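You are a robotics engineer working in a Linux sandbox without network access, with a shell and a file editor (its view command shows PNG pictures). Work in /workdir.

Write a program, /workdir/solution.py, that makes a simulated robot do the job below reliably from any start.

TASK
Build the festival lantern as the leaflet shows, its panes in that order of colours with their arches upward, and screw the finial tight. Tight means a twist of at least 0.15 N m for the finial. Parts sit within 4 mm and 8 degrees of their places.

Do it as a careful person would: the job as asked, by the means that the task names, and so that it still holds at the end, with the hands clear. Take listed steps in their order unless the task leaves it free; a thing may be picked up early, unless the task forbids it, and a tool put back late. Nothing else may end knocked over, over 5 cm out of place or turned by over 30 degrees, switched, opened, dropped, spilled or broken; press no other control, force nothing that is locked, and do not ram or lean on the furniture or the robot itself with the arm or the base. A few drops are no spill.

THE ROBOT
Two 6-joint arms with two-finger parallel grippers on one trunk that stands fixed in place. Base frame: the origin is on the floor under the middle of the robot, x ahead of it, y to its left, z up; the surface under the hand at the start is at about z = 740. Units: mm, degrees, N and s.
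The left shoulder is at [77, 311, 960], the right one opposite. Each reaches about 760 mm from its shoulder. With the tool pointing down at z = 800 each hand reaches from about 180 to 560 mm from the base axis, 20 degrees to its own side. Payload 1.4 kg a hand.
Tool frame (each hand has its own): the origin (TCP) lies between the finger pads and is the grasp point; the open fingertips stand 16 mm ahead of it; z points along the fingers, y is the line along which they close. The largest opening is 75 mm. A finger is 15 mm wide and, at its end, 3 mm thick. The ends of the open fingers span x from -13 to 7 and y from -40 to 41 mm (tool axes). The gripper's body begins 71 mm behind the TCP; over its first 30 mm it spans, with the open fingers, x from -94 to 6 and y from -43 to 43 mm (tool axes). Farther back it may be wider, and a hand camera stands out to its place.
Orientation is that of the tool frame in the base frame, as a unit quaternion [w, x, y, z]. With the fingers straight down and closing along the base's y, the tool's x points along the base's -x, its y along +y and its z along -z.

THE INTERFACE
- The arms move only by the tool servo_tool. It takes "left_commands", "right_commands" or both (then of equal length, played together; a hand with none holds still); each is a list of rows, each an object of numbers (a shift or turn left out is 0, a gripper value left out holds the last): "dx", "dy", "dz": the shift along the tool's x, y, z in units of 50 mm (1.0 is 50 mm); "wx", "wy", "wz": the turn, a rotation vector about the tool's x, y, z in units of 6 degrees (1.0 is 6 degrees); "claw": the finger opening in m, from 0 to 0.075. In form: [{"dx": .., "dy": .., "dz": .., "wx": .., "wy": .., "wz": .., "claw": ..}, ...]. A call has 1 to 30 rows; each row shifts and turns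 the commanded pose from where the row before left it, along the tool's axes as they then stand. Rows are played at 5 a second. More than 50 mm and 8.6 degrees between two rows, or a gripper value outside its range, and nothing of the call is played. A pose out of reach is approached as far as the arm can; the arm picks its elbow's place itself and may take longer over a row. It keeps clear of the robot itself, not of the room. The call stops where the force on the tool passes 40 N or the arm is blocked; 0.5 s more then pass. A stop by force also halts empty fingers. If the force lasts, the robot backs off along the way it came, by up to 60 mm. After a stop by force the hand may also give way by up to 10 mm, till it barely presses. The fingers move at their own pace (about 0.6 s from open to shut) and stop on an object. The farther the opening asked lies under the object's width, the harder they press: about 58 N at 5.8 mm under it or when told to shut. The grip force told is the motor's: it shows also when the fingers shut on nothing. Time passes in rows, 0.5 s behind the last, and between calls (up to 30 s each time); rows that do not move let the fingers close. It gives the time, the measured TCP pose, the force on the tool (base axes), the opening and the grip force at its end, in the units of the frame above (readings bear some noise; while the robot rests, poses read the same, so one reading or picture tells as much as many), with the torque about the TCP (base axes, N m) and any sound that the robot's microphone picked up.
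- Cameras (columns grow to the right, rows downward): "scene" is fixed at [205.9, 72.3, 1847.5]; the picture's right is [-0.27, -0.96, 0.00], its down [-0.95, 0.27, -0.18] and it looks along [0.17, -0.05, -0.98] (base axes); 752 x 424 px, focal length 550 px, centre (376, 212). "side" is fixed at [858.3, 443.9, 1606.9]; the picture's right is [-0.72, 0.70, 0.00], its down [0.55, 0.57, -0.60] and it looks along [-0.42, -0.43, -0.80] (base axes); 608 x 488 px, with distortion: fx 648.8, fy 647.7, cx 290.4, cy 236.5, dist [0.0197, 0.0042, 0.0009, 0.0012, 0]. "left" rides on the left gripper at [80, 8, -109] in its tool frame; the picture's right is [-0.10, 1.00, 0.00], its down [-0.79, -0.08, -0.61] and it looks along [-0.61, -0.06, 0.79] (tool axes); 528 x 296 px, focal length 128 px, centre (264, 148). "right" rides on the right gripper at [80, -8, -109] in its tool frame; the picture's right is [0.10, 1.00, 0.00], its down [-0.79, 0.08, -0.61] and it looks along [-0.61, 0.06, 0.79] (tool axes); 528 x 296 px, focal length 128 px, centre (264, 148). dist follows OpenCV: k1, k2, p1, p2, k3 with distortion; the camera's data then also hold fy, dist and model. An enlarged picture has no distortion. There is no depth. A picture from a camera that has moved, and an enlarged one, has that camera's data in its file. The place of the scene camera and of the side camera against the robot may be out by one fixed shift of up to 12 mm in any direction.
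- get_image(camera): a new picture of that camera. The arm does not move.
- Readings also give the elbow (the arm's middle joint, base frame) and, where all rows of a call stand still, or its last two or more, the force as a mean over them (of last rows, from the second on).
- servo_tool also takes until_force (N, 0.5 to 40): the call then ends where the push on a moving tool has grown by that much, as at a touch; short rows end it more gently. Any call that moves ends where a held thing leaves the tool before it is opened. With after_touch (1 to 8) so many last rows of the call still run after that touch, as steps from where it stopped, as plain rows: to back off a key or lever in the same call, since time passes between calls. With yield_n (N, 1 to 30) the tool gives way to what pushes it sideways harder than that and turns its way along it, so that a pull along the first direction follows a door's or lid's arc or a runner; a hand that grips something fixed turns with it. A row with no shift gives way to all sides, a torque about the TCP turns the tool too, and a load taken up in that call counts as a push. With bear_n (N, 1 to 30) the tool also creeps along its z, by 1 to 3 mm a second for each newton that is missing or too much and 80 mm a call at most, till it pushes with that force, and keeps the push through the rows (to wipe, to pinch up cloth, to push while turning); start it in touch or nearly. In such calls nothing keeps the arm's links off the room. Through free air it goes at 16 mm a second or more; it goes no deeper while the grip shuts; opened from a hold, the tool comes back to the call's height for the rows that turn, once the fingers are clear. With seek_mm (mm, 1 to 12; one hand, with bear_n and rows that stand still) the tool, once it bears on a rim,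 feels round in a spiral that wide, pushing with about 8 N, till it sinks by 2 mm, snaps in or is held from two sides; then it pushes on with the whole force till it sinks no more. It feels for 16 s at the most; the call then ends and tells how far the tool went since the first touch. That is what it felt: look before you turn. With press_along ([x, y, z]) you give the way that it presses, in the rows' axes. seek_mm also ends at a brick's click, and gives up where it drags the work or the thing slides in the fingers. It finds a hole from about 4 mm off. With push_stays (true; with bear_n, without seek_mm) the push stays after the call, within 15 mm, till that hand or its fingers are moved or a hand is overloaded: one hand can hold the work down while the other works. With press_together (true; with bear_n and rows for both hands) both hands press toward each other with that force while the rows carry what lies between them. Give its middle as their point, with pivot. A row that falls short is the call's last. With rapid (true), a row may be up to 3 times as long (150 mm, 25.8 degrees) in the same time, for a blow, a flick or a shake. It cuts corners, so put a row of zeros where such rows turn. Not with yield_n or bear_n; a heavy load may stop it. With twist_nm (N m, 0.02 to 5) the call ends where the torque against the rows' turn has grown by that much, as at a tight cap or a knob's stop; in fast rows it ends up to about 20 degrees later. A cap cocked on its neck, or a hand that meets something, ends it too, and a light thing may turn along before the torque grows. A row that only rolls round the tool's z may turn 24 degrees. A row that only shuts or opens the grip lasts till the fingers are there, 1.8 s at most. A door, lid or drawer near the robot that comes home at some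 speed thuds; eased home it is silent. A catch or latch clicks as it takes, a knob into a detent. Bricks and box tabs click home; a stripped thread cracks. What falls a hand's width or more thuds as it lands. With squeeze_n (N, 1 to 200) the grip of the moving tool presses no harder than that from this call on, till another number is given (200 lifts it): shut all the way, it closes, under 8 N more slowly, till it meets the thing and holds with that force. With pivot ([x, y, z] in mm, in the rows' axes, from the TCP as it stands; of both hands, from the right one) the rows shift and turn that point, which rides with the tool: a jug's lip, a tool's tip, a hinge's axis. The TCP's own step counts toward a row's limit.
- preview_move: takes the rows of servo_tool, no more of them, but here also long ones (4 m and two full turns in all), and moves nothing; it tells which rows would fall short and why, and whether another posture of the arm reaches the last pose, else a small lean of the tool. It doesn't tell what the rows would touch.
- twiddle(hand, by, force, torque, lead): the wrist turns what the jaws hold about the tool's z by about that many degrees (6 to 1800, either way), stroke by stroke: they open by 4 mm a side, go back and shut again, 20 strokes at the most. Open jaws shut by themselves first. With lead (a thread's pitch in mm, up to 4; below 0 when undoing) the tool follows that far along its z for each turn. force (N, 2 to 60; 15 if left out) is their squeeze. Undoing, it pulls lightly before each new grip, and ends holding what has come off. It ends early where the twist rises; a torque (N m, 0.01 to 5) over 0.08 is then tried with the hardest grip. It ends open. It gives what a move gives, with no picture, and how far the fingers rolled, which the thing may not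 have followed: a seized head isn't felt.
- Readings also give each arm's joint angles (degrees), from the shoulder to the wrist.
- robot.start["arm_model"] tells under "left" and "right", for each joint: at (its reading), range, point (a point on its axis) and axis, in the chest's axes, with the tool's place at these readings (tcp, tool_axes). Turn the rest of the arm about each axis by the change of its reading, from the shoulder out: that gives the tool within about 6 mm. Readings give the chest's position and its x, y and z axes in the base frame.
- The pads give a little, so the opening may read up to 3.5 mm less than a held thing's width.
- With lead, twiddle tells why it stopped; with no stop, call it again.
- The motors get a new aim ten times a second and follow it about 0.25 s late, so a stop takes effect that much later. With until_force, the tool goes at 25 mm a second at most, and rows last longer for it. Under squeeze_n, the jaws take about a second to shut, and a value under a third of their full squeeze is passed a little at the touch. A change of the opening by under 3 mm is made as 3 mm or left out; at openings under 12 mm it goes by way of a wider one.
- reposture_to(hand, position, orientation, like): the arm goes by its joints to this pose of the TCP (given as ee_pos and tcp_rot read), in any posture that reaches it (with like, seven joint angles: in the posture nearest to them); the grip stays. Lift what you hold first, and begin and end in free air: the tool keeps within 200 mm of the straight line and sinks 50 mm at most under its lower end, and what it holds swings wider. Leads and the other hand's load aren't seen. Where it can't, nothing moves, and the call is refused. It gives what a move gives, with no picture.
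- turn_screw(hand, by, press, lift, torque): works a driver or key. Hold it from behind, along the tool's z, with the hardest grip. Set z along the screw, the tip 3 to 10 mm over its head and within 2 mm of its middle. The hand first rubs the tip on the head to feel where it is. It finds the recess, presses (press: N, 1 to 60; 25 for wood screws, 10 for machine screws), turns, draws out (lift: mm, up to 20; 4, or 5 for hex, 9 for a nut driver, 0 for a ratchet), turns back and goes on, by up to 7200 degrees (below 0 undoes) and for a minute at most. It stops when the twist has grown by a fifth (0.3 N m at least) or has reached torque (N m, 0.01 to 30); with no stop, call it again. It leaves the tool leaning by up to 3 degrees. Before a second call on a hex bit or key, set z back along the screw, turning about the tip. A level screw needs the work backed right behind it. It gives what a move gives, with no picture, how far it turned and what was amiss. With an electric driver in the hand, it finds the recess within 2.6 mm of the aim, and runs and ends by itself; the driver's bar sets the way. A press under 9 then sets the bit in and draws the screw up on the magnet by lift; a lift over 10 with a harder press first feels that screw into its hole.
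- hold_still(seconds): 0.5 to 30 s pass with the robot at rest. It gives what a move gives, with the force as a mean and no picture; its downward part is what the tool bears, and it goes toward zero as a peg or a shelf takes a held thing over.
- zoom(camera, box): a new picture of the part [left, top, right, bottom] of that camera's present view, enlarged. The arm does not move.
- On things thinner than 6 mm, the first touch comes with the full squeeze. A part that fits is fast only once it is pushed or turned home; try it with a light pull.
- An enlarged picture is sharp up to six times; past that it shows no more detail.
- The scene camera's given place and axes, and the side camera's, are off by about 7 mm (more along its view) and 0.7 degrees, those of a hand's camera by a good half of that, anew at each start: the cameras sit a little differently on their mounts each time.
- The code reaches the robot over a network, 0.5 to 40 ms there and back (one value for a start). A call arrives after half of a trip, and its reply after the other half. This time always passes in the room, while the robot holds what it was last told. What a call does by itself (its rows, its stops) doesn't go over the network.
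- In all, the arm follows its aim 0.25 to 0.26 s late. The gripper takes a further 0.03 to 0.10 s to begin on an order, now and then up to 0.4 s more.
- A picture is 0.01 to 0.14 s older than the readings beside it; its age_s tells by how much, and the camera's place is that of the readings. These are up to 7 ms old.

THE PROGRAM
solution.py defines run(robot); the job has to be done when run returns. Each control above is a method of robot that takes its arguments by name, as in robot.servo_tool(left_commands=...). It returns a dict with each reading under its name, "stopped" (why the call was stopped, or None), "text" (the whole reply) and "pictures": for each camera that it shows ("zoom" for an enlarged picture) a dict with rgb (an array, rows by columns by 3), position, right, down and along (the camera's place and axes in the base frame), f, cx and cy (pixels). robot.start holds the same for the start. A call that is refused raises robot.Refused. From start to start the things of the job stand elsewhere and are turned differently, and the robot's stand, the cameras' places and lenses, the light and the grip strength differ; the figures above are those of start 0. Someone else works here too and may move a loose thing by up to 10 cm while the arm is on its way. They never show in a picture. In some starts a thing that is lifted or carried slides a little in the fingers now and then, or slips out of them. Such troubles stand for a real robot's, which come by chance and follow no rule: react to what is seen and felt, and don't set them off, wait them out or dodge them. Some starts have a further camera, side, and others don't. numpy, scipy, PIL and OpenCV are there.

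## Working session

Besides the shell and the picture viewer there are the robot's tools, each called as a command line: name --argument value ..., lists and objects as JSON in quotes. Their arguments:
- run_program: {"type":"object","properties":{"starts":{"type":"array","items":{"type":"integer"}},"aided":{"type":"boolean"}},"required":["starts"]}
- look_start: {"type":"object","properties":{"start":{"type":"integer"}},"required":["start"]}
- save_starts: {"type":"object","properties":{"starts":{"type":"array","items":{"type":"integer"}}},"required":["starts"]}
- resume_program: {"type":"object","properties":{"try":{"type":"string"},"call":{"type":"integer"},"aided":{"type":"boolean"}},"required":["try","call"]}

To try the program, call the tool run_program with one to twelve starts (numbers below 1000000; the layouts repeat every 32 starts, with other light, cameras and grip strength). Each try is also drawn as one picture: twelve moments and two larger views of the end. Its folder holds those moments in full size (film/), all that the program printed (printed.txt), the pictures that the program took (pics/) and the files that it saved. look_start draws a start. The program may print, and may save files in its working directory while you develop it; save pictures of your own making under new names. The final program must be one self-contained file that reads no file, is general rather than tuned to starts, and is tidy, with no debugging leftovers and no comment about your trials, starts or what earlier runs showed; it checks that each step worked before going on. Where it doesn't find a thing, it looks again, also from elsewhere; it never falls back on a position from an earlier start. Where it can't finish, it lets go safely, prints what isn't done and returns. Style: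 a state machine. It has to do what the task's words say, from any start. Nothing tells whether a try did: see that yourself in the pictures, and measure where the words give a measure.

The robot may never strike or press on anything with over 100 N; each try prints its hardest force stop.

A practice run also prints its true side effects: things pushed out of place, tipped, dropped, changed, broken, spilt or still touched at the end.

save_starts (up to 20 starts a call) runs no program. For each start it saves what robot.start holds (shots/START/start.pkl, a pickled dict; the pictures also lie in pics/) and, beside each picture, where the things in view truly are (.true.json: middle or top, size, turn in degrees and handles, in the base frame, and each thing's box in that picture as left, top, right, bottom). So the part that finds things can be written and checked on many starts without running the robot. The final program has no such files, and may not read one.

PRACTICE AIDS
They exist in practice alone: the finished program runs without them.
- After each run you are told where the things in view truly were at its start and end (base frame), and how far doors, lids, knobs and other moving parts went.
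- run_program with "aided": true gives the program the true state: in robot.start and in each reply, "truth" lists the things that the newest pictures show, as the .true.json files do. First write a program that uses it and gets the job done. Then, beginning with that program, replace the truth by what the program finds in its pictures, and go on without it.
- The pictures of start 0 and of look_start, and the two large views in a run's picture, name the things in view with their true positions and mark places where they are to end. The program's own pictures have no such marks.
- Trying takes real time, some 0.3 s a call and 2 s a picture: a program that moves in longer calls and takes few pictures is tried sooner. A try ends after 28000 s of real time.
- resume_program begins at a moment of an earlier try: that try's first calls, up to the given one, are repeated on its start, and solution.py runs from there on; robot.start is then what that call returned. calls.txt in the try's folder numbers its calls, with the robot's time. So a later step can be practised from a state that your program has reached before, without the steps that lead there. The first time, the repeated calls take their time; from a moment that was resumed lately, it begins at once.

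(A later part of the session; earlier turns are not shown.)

run_program --starts '[4,1,2,6,7,9]' --aided true

```text
start 4: the program ran to its end; ended at 200 s after 191 calls; force stops 0; side effects: none; picture: runs/013_start4/film.png
truly, at the start (base frame, mm): lantern pillar middle [365.0, 115.0, 802.0], turned -90.0 degrees; lantern pane middle [365.0, 242.0, 792.0], turned -90.0 degrees; lantern pillar middle [440.0, 115.0, 802.0], turned -90.0 degrees; lantern pane middle [440.0, 322.0, 792.0], turned -90.0 degrees; lantern pillar middle [515.0, 115.0, 802.0], turned -90.0 degrees; lantern pane middle [440.0, 242.0, 792.0], turned -90.0 degrees; lantern pillar middle [365.0, 170.0, 802.0], turned -90.0 degrees; lantern pane middle [515.0, 322.0, 792.0], turned -90.0 degrees; lantern pillar middle [440.0, 170.0, 802.0], turned -90.0 degrees; lantern pane middle [515.0, 242.0, 792.0], turned -90.0 degrees; lantern pillar middle [515.0, 170.0, 802.0], turned -90.0 degrees; lantern pane middle [365.0, 322.0, 792.0], turned -90.0 degrees; candle holder middle [339.0, 14.0, 757.0], turned 61.0 degrees; battery candle middle [344.0, -77.0, 775.0], turned 105.0 degrees; roof ring middle [520.0, -244.0, 755.0], turned 17.0 degrees; lantern dome middle [431.0, -427.0, 794.0], turned -45.0 degrees
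truly, at the end (base frame, mm): lantern pillar middle [522.0, -63.0, 818.0], turned -121.0 degrees; lantern pane middle [365.0, 242.0, 792.0], turned -90.0 degrees; lantern pillar middle [522.0, 3.0, 818.0], turned -110.0 degrees; lantern pane middle [440.0, 322.0, 792.0], turned -90.0 degrees; lantern pillar middle [515.0, 115.0, 802.0], turned -90.0 degrees; lantern pane middle [440.0, 242.0, 792.0], turned -90.0 degrees; lantern pillar middle [465.0, -96.0, 818.0], turned -121.0 degrees; lantern pane middle [515.0, 322.0, 792.0], turned -90.0 degrees; lantern pillar middle [440.0, 170.0, 802.0], turned -90.0 degrees; lantern pane middle [515.0, 242.0, 792.0], turned -90.0 degrees; lantern pillar middle [515.0, 170.0, 802.0], turned -90.0 degrees; lantern pane middle [365.0, 322.0, 792.0], turned -90.0 degrees; candle holder middle [339.0, 14.0, 757.0], turned 61.0 degrees; battery candle middle [344.0, -77.0, 775.0], turned 105.0 degrees; roof ring middle [520.0, -244.0, 755.0], turned 17.0 degrees; lantern dome middle [431.0, -427.0, 794.0], turned -45.0 degrees
[ 57. -33.] off 1 base [0.5 0.2 0.1]
[ -0. -66.] off 1 base [0.3 0.2 0.1]
[57. 33.] off 1 base [0.7 0.2 0.1]

start 1: the program ran to its end; ended at 167 s after 161 calls; force stops 0; side effects: none; picture: runs/013_start1/film.png
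truly, at the start (base frame, mm): lantern pillar middle [365.0, 165.0, 802.0], turned -90.0 degrees; lantern pane middle [365.0, 292.0, 792.0], turned -90.0 degrees; lantern pillar middle [440.0, 165.0, 802.0], turned -90.0 degrees; lantern pane middle [440.0, 372.0, 792.0], turned -90.0 degrees; lantern pillar middle [515.0, 165.0, 802.0], turned -90.0 degrees; lantern pane middle [440.0, 292.0, 792.0], turned -90.0 degrees; lantern pillar middle [365.0, 220.0, 802.0], turned -90.0 degrees; lantern pane middle [515.0, 372.0, 792.0], turned -90.0 degrees; lantern pillar middle [440.0, 220.0, 802.0], turned -90.0 degrees; lantern pane middle [515.0, 292.0, 792.0], turned -90.0 degrees; lantern pillar middle [515.0, 220.0, 802.0], turned -90.0 degrees; lantern pane middle [365.0, 372.0, 792.0], turned -90.0 degrees; candle holder middle [267.0, -12.0, 757.0], turned 91.0 degrees; battery candle middle [245.0, -304.0, 770.0], turned -90.0 degrees; roof ring middle [519.0, -204.0, 755.0], turned 5.0 degrees; lantern dome middle [474.0, -363.0, 794.0], turned -86.0 degrees
truly, at the end (base frame, mm): lantern pillar middle [355.0, 169.0, 805.0], turned -73.0 degrees; lantern pane middle [365.0, 292.0, 792.0], turned -90.0 degrees; lantern pillar middle [611.0, 47.0, 752.0], turned 54.0 degrees; lantern pane middle [440.0, 372.0, 792.0], turned -90.0 degrees; lantern pillar middle [515.0, 165.0, 802.0], turned -90.0 degrees; lantern pane middle [440.0, 292.0, 792.0], turned -90.0 degrees; lantern pillar middle [432.0, 10.0, 778.0], turned -159.0 degrees; lantern pane middle [515.0, 372.0, 792.0], turned -90.0 degrees; lantern pillar middle [440.0, 220.0, 802.0], turned -90.0 degrees; lantern pane middle [515.0, 292.0, 792.0], turned -90.0 degrees; lantern pillar middle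 [515.0, 220.0, 802.0], turned -90.0 degrees; lantern pane middle [365.0, 372.0, 792.0], turned -90.0 degrees; candle holder middle [267.0, -12.0, 757.0], turned 91.0 degrees; battery candle middle [245.0, -304.0, 770.0], turned -90.0 degrees; roof ring middle [519.0, -204.0, 755.0], turned 5.0 degrees; lantern dome middle [474.0, -363.0, 794.0], turned -86.0 degrees
[-100.  145.] off 15 base [ 0.1 -0.4 -1.1]
[ -0. -66.] off 1 base [-1.1  0.3 -1.1]
[57. 33.] off 105 base [-2.3 -2.6 -0.5]

start 2: the program ran to its end; ended at 167 s after 159 calls; force stops 0; side effects: none; picture: runs/013_start2/film.png
truly, at the start (base frame, mm): lantern pillar middle [365.0, 65.0, 802.0], turned -90.0 degrees; lantern pane middle [365.0, 192.0, 792.0], turned -90.0 degrees; lantern pillar middle [440.0, 65.0, 802.0], turned -90.0 degrees; lantern pane middle [440.0, 272.0, 792.0], turned -90.0 degrees; lantern pillar middle [515.0, 65.0, 802.0], turned -90.0 degrees; lantern pane middle [440.0, 192.0, 792.0], turned -90.0 degrees; lantern pillar middle [365.0, 120.0, 802.0], turned -90.0 degrees; lantern pane middle [515.0, 272.0, 792.0], turned -90.0 degrees; lantern pillar middle [440.0, 120.0, 802.0], turned -90.0 degrees; lantern pane middle [515.0, 192.0, 792.0], turned -90.0 degrees; lantern pillar middle [515.0, 120.0, 802.0], turned -90.0 degrees; lantern pane middle [365.0, 272.0, 792.0], turned -90.0 degrees; candle holder middle [329.0, -5.0, 757.0], turned 96.0 degrees; battery candle middle [245.0, -17.0, 770.0], turned -35.0 degrees; roof ring middle [455.0, -347.0, 755.0], turned -90.0 degrees; lantern dome middle [481.0, -522.0, 790.0], turned 107.0 degrees
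truly, at the end (base frame, mm): lantern pillar middle [505.0, -58.0, 823.0], turned -82.0 degrees; lantern pane middle [365.0, 192.0, 792.0], turned -90.0 degrees; lantern pillar middle [460.0, -17.0, 818.0], turned -110.0 degrees; lantern pane middle [440.0, 272.0, 792.0], turned -90.0 degrees; lantern pillar middle [515.0, 65.0, 802.0], turned -90.0 degrees; lantern pane middle [440.0, 192.0, 792.0], turned -90.0 degrees; lantern pillar middle [402.0, -116.0, 818.0], turned -145.0 degrees; lantern pane middle [515.0, 272.0, 792.0], turned -90.0 degrees; lantern pillar middle [440.0, 120.0, 802.0], turned -90.0 degrees; lantern pane middle [515.0, 192.0, 792.0], turned -90.0 degrees; lantern pillar middle [515.0, 120.0, 802.0], turned -90.0 degrees; lantern pane middle [365.0, 272.0, 792.0], turned -90.0 degrees; candle holder middle [329.0, -5.0, 757.0], turned 96.0 degrees; battery candle middle [245.0, -17.0, 770.0], turned -35.0 degrees; roof ring middle [455.0, -347.0, 755.0], turned -90.0 degrees; lantern dome middle [481.0, -522.0, 790.0], turned 106.0 degrees
[57. 33.] off 15 base [ 0.2  0.2 -0. ]
[-57. -33.] off 3 base [-5.4 -3.4 -0.6]
[ 0. 66.] off 2 base [-5.2 -3.6 -0.6]

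start 6: the program ran to its end; ended at 168 s after 175 calls; force stops 0; side effects: none; picture: runs/013_start6/film.png
truly, at the start (base frame, mm): lantern pillar middle [415.0, 165.0, 802.0], turned -90.0 degrees; lantern pane middle [415.0, 292.0, 792.0], turned -90.0 degrees; lantern pillar middle [490.0, 165.0, 802.0], turned -90.0 degrees; lantern pane middle [490.0, 372.0, 792.0], turned -90.0 degrees; lantern pillar middle [565.0, 165.0, 802.0], turned -90.0 degrees; lantern pane middle [490.0, 292.0, 792.0], turned -90.0 degrees; lantern pillar middle [415.0, 220.0, 802.0], turned -90.0 degrees; lantern pane middle [565.0, 372.0, 792.0], turned -90.0 degrees; lantern pillar middle [490.0, 220.0, 802.0], turned -90.0 degrees; lantern pane middle [565.0, 292.0, 792.0], turned -90.0 degrees; lantern pillar middle [565.0, 220.0, 802.0], turned -90.0 degrees; lantern pane middle [415.0, 372.0, 792.0], turned -90.0 degrees; candle holder middle [305.0, 78.0, 754.0], turned -59.0 degrees; battery candle middle [376.0, -472.0, 766.0], turned -148.0 degrees; roof ring middle [556.0, -171.0, 755.0], turned 170.0 degrees; lantern dome middle [593.0, -416.0, 791.0], turned -159.0 degrees
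truly, at the end (base frame, mm): lantern pillar middle [515.0, 86.0, 818.0], turned -120.0 degrees; lantern pane middle [415.0, 292.0, 792.0], turned -90.0 degrees; lantern pillar middle [458.0, 53.0, 818.0], turned -120.0 degrees; lantern pane middle [490.0, 372.0, 792.0], turned -90.0 degrees; lantern pillar middle [565.0, 165.0, 802.0], turned -90.0 degrees; lantern pane middle [490.0, 292.0, 792.0], turned -90.0 degrees; lantern pillar middle [458.0, -13.0, 818.0], turned -130.0 degrees; lantern pane middle [565.0, 372.0, 792.0], turned -90.0 degrees; lantern pillar middle [490.0, 220.0, 802.0], turned -90.0 degrees; lantern pane middle [565.0, 292.0, 792.0], turned -90.0 degrees; lantern pillar middle [565.0, 220.0, 802.0], turned -90.0 degrees; lantern pane middle [415.0, 372.0, 792.0], turned -90.0 degrees; candle holder middle [305.0, 78.0, 754.0], turned -59.0 degrees; battery candle middle [376.0, -472.0, 766.0], turned -148.0 degrees; roof ring middle [556.0, -171.0, 755.0], turned 170.0 degrees; lantern dome middle [593.0, -416.0, 791.0], turned -159.0 degrees
[ 0. 66.] off 1 base [ 0.3  0.  -0.1]
[-57. -33.] off 2 base [ 0.5  0.2 -0. ]
[-57.  33.] off 0 base [ 0.1 -0.3 -0.2]

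start 7: the program ran to its end; ended at 47 s after 37 calls; force stops 0; side effects: none; picture: runs/013_start7/film.png
truly, at the start (base frame, mm): lantern pillar middle [415.0, 65.0, 802.0], turned -90.0 degrees; lantern pane middle [415.0, 192.0, 792.0], turned -90.0 degrees; lantern pillar middle [490.0, 65.0, 802.0], turned -90.0 degrees; lantern pane middle [490.0, 272.0, 792.0], turned -90.0 degrees; lantern pillar middle [565.0, 65.0, 802.0], turned -90.0 degrees; lantern pane middle [490.0, 192.0, 792.0], turned -90.0 degrees; lantern pillar middle [415.0, 120.0, 802.0], turned -90.0 degrees; lantern pane middle [565.0, 272.0, 792.0], turned -90.0 degrees; lantern pillar middle [490.0, 120.0, 802.0], turned -90.0 degrees; lantern pane middle [565.0, 192.0, 792.0], turned -90.0 degrees; lantern pillar middle [565.0, 120.0, 802.0], turned -90.0 degrees; lantern pane middle [415.0, 272.0, 792.0], turned -90.0 degrees; candle holder middle [504.0, -482.0, 757.0], turned 40.0 degrees; battery candle middle [325.0, -13.0, 775.0], turned -143.0 degrees; roof ring middle [514.0, -318.0, 755.0], turned 90.0 degrees; lantern dome middle [633.0, -473.0, 794.0], turned 87.0 degrees
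truly, at the end (base frame, mm): lantern pillar middle [424.0, 73.0, 805.0], turned -42.0 degrees; lantern pane middle [415.0, 192.0, 792.0], turned -90.0 degrees; lantern pillar middle [490.0, 65.0, 802.0], turned -90.0 degrees; lantern pane middle [490.0, 272.0, 792.0], turned -90.0 degrees; lantern pillar middle [565.0, 65.0, 802.0], turned -90.0 degrees; lantern pane middle [490.0, 192.0, 792.0], turned -90.0 degrees; lantern pillar middle [415.0, 120.0, 802.0], turned -90.0 degrees; lantern pane middle [565.0, 272.0, 792.0], turned -90.0 degrees; lantern pillar middle [490.0, 120.0, 802.0], turned -90.0 degrees; lantern pane middle [565.0, 192.0, 792.0], turned -90.0 degrees; lantern pillar middle [565.0, 120.0, 802.0], turned -90.0 degrees; lantern pane middle [415.0, 272.0, 792.0], turned -90.0 degrees; candle holder middle [504.0, -482.0, 757.0], turned 40.0 degrees; battery candle middle [325.0, -13.0, 775.0], turned -143.0 degrees; roof ring middle [514.0, -318.0, 755.0], turned 90.0 degrees; lantern dome middle [633.0, -473.0, 794.0], turned 87.0 degrees
       ~~~~~~~~~~~~~~~~~~~~~~~~~~~~~~~^^
  File "solution.py", line 1652, in g
    log('STATE', name, self.step.name if self.step else '', *a); r = f(self, *a)
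                                                                     ~^^^^^^^^^^
  File "solution.py", line 1528, in fetch
    raise Setback(f'the fingers have missed the {part.name}')
<run_path>.Setback: the fingers have missed the pillar

start 9: the program ran to its end; ended at 111 s after 238 calls; force stops 0; side effects: none; picture: runs/013_start9/film.png
truly, at the start (base frame, mm): lantern pillar middle [315.0, 115.0, 802.0], turned -90.0 degrees; lantern pane middle [315.0, 242.0, 792.0], turned -90.0 degrees; lantern pillar middle [390.0, 115.0, 802.0], turned -90.0 degrees; lantern pane middle [390.0, 322.0, 792.0], turned -90.0 degrees; lantern pillar middle [465.0, 115.0, 802.0], turned -90.0 degrees; lantern pane middle [390.0, 242.0, 792.0], turned -90.0 degrees; lantern pillar middle [315.0, 170.0, 802.0], turned -90.0 degrees; lantern pane middle [465.0, 322.0, 792.0], turned -90.0 degrees; lantern pillar middle [390.0, 170.0, 802.0], turned -90.0 degrees; lantern pane middle [465.0, 242.0, 792.0], turned -90.0 degrees; lantern pillar middle [465.0, 170.0, 802.0], turned -90.0 degrees; lantern pane middle [315.0, 322.0, 792.0], turned -90.0 degrees; candle holder middle [241.0, -38.0, 757.0], turned 87.0 degrees; battery candle middle [200.0, -336.0, 771.0], turned 48.0 degrees; roof ring middle [357.0, -230.0, 755.0], turned 98.0 degrees; lantern dome middle [422.0, -401.0, 794.0], turned 175.0 degrees
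truly, at the end (base frame, mm): lantern pillar middle [315.0, 115.0, 802.0], turned -90.0 degrees; lantern pane middle [315.0, 242.0, 792.0], turned -90.0 degrees; lantern pillar middle [390.0, 115.0, 802.0], turned -90.0 degrees; lantern pane middle [390.0, 322.0, 792.0], turned -90.0 degrees; lantern pillar middle [465.0, 115.0, 802.0], turned -90.0 degrees; lantern pane middle [390.0, 242.0, 792.0], turned -90.0 degrees; lantern pillar middle [315.0, 170.0, 802.0], turned -90.0 degrees; lantern pane middle [465.0, 322.0, 792.0], turned -90.0 degrees; lantern pillar middle [390.0, 170.0, 802.0], turned -90.0 degrees; lantern pane middle [465.0, 242.0, 792.0], turned -90.0 degrees; lantern pillar middle [465.0, 170.0, 802.0], turned -90.0 degrees; lantern pane middle [315.0, 322.0, 792.0], turned -90.0 degrees; candle holder middle [241.0, -38.0, 757.0], turned 87.0 degrees; battery candle middle [200.0, -336.0, 771.0], turned 48.0 degrees; roof ring middle [357.0, -230.0, 755.0], turned 98.0 degrees; lantern dome middle [422.0, -401.0, 794.0], turned 175.0 degrees
```

```bash
cd /workdir; ls; ls src; wc -l src/*; ls runs
```

```text
G.json
LP.pkl
__pycache__
build.sh
bundle.py
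c006.pkl
c006.py
cams.pkl
col_006.pkl
crop.py
dev.py
devlog.py
e1.py
e2.py
e3.py
e4.py
errm.py
explib.py
fing.py
fingfit.py
kin.py
kitfit.py
learn.py
matc.py
mont.py
pairs.py
pics
pix.py
r0.py
rect.py
runs
s006.pkl
shots
solution.py
src
start0
t_find.py
t_plan.py
table.txt
tile.py
v
x1.py
a_head.py
b2_colours.py
b_geom.py
c_solids.py
d_vision.py
e_kit.py
f_linkage.py
g_find.py
h_arm.py
i_room.py
j_plan.py
k_job.py
   20 src/a_head.py
   95 src/b2_colours.py
   96 src/b_geom.py
  152 src/c_solids.py
  181 src/d_vision.py
   78 src/e_kit.py
   56 src/f_linkage.py
  172 src/g_find.py
  175 src/h_arm.py
   78 src/i_room.py
  237 src/j_plan.py
  248 src/k_job.py
 1588 total
002_start0
003_start0
004_start0
005_start0
005_start1
005_start2
005_start3
005_start4
005_start5
006_start32
006_start33
006_start34
006_start35
006_start38
006_start39
006_start40
006_start41
007_start0
008_start0
009_start0
010_start0
011_start0
012_start0
013_start1
013_start2
013_start4
013_start6
013_start7
013_start9
```

```bash
cd /workdir; cat x1.py; cat devlog.py; cat build.sh
```

```text
def fine(job):
    arm=job.arms[0]; job.calibrate(arm)
    job.travel(arm,job.posture(arm,(job.O[0]-5,job.O[1]+10,749+100),35),14); rng=np.random.default_rng(0); D=[]; cum=np.zeros(3)
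    def rec(step,n):
        T=arm.tool.T; job.observe(arm,np.array([0,0,20.]),60,wobble=10); D.append((step,n,cum.copy(),arm.foot@arm.read,arm.tool.T.copy(),_N[1]))
    rec(cum*0,0); R=arm.read[:3,:3]
    for ax in (1,0,2):
        for s in [0,0,.5,.5,.5,.5,.5,.5,0,-.5,-.5,-.5,-.5,-.5,-.5,0,2,0,-2,0,5,0,-5,0]:
            d=np.eye(3)[ax]*s; cum+=d; arm.play([shifted(arm.aim,d)]*1); rec(d,1)
    _pickle.dump(D,open('fine.pkl','wb'))
def experiment(job):
    job.survey(); key=tuple(job.O[:2].round().astype(int)); P=job.steps[2:8]
    if key==(415,-30): return fine(job)
    k={(465,-30):0,(465,20):1,(465,-80):2,(515,20):3,(515,-80):4}[key]
    job.steps=(P[k:]+P[:k])[:3]
    if k==1: job.steps=[Step('pillar',PILLAR_STANDS[0],12)]+job.steps[:2]
    state=State.CHOOSE
    while state is not State.END:
        was=state; state=getattr(job,state.name.lower())()
        if was is State.CHECK:
            job.robot.hold_still(seconds=5); job.observe(job.put.arm,job.part.centre,70,{job.part:job.part.doubt(1,2)})
            t=_TRUTH[0]; t=t['things'] if isinstance(t,dict) else t; c=job.part.centre+job.O
            d=min(norm(x['centre']-c) for x in t if 'pillar' in x['name']); print(job.step.T[:2,3].round(),'off',round(d),'base',to_step(job.room.base.T)[[0,1,5]].round(1))
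            if d>8: job.room.parts.remove(job.part)


# ---- development logging
import time as _time, pickle as _pickle, traceback as _tb, os as _os
np.set_printoptions(precision=2, suppress=True, linewidth=220)
_LOG = open('log.txt', 'w'); _N = [0, 0.0, 0]; _TRUTH = [None]; _JOB = [None]; _OBS = []
def log(*a):
    print(f'[{_N[0]:4d} {_N[1]:6.1f}]', *a, file=_LOG, flush=True)
class _Robot:
    def __init__(s, r): s.r = r; s.start = r.start; s.Refused = r.Refused
    def __getattr__(s, n):
        def f(**k):
            r = getattr(s.r, n)(**k); _N[0] += 1; _N[1] = r.get('time_s', _N[1])
            if r.get('truth'): _TRUTH[0] = r['truth']
            if r.get('stopped'): log('   STOPPED', r['stopped'])
            t = r.get('text', '')
            for l in t.split('\n'):
                if any(w in l.lower() for w in ('sound', 'click', 'thud', 'crack', 'heard', 'micro')): log('   TEXT', l[:200])
            if n == 'servo_tool' and set(k) - {'left_commands', 'right_commands', 'squeeze_n'} or n in ('twiddle',): log('   REPLY', [l[:200] for l in t.split('\n') if not l.startswith(('left_', 'right_', 'chest', 'time_s'))])
            return r
        return f
def _overlay(view, scene, match):
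    im = view.rgb[:, :, ::-1].copy()
    for e in match.edges:
        if e.view is view:
            for p, w, m in zip(view.project(carry(e.body.world, e.local)), e.weight, e.misses()):
                q = np.round(p).astype(int)
                if 0 <= q[0] < im.shape[1] and 0 <= q[1] < im.shape[0]: im[q[1], q[0]] = (0, 255, 0) if w > .3 and abs(m) < 1.5 else (0, 0, 255)
    return im
def _pdesc(p):
    T = p.world; s = f'{p.name} {T[:3, 3]} ax{np.degrees(T[:2, 2])}'
    if p.parent: s += f' inhand {to_step(p.T @ _JOB[0].take.grip.T)}' if False else ''
    t = _TRUTH[0]
    if t and _JOB[0].O is not None:
        t = t['things'] if isinstance(t, dict) else t
        c = carry(T, (p.skin.min(0) + p.skin.max(0)) / 2); k = 'pane' if p.name in PANE_COLOURS else p.name
        t = [x for x in t if k in x['name'].split()[-1]]
        if t:
            x = min(t, key=lambda x: norm(x['centre'] - _JOB[0].O - c)); s += f' | est-true {c - (x["centre"] - _JOB[0].O)} tilt {x["tilt"]}'
    return s
_observe = Job.observe
def _obs(self, arm, focus, radius, parts=None, *a, **k):
    T0 = arm.tool.T.copy(); P0 = {p: p.T.copy() for p in parts or {}}; t = _time.process_time()
    views, m = _observe(self, arm, focus, radius, parts, *a, **k); _N[2] += 1
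    log(f' obs{_N[2]} {arm.side[0]} tcp {arm.tool.T[:3, 3]} d {to_step(inverse(T0) @ arm.tool.T)} sup {m.support()[0]:.0f}/{m.support()[1]:.2f} {_time.process_time() - t:.1f}s')
    for p in P0: log(f'      {_pdesc(p)} moved {to_step(inverse(P0[p]) @ p.T)} sup {m.support(p)[0]:.0f}/{m.support(p)[1]:.2f}')
    cv2.imwrite(f'o{_N[2]:03d}.jpg', np.hstack([_overlay(v, None, m) for v in views]), [1, 90, cv2.IMWRITE_JPEG_SAMPLING_FACTOR, cv2.IMWRITE_JPEG_SAMPLING_FACTOR_444])
    _OBS.append(dict(n=_N[2], call=_N[0], side=arm.side, tool=arm.tool.T, read=arm.read, gap=arm.gap, mount=arm.eye.body.T, bal=views[0].balance, free=[self.room.parts.index(p) for p in P0 if p in self.room.parts],
                     parts=[(p.name, p.world, p.steady, p.parent is not None) for p in self.room.parts], cams=[(v.f, v.centre) for v in views], truth=_TRUTH[0]))
    return views, m
Job.observe = _obs
_play = Arm.play
def _pl(self, readings, claw=None, **o):
    r = _play(self, readings, claw, **o); e = self.foot[:3, :3] @ (self.read[:3, 3] - readings[-1][:3, 3])
    log(f'   play {self.side[0]} n{len(readings)} claw {claw} {o or ""} tcp {self.tool.T[:3, 3]} err {e} {apart(self.read, readings[-1])[1]:.2f} F {self.force} M {self.torque} gap {self.gap}')
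    return r
Arm.play = _pl
def _sdesc(s):
    if s is None: return 'None'
    T = s.tool; q = s.arm.joints_for(T); return f'{s.arm.side[0]} at {s.seat[:3, 3].round()} tilt{angle_between(T[:3, 2], -UP):.0f} w{s.grip.width} c{s.cost:.1f} q{q.round()}'
def _wrap(name):
    f = getattr(Job, name)
    def g(self, *a):
        log('STATE', name, self.step.name if self.step else '', *a); r = f(self, *a)
        if name == 'survey': log(self.arms[0].board[:3, 3], [(p.name, p.T[:3, 3].round().tolist()) for p in self.room.parts[6:]])
        if name == 'plan' and r is State.FETCH: log('   take', _sdesc(self.take), '| put', _sdesc(self.put))
        return r
    setattr(Job, name, g)
for _n in [s.name.lower() for s in State] + ['recover']:
    if hasattr(Job, _n): _wrap(_n)
def run(robot):
    job = _JOB[0] = Job(_Robot(robot)); job.O = None; t = robot.start.get('truth')
    if t:
        t = t['things'] if isinstance(t, dict) else t
        p = np.array([x['centre'] for x in t if 'pillar' in x['name']]); job.O = np.array([p[:, 0].min() + 100, p[:, 1].max() - 200, 749])
    try: globals().get('experiment', Job.run)(job)
    except Exception: log(_tb.format_exc()); print(_tb.format_exc()[-400:])
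    log('END cpu', _time.process_time()); _pickle.dump(_OBS, open('obs.pkl', 'wb'))
#!/bin/bash
# build.sh [extra files]: dev build ; build.sh final : final build
cd /workdir
if [ "$1" = final ]; then cat $(ls src/*.py | LC_ALL=C sort) > solution.py; else cat $(ls src/*.py | LC_ALL=C sort) devlog.py "$@" > solution.py; fi
python3 -m py_compile solution.py && wc -l solution.py
```

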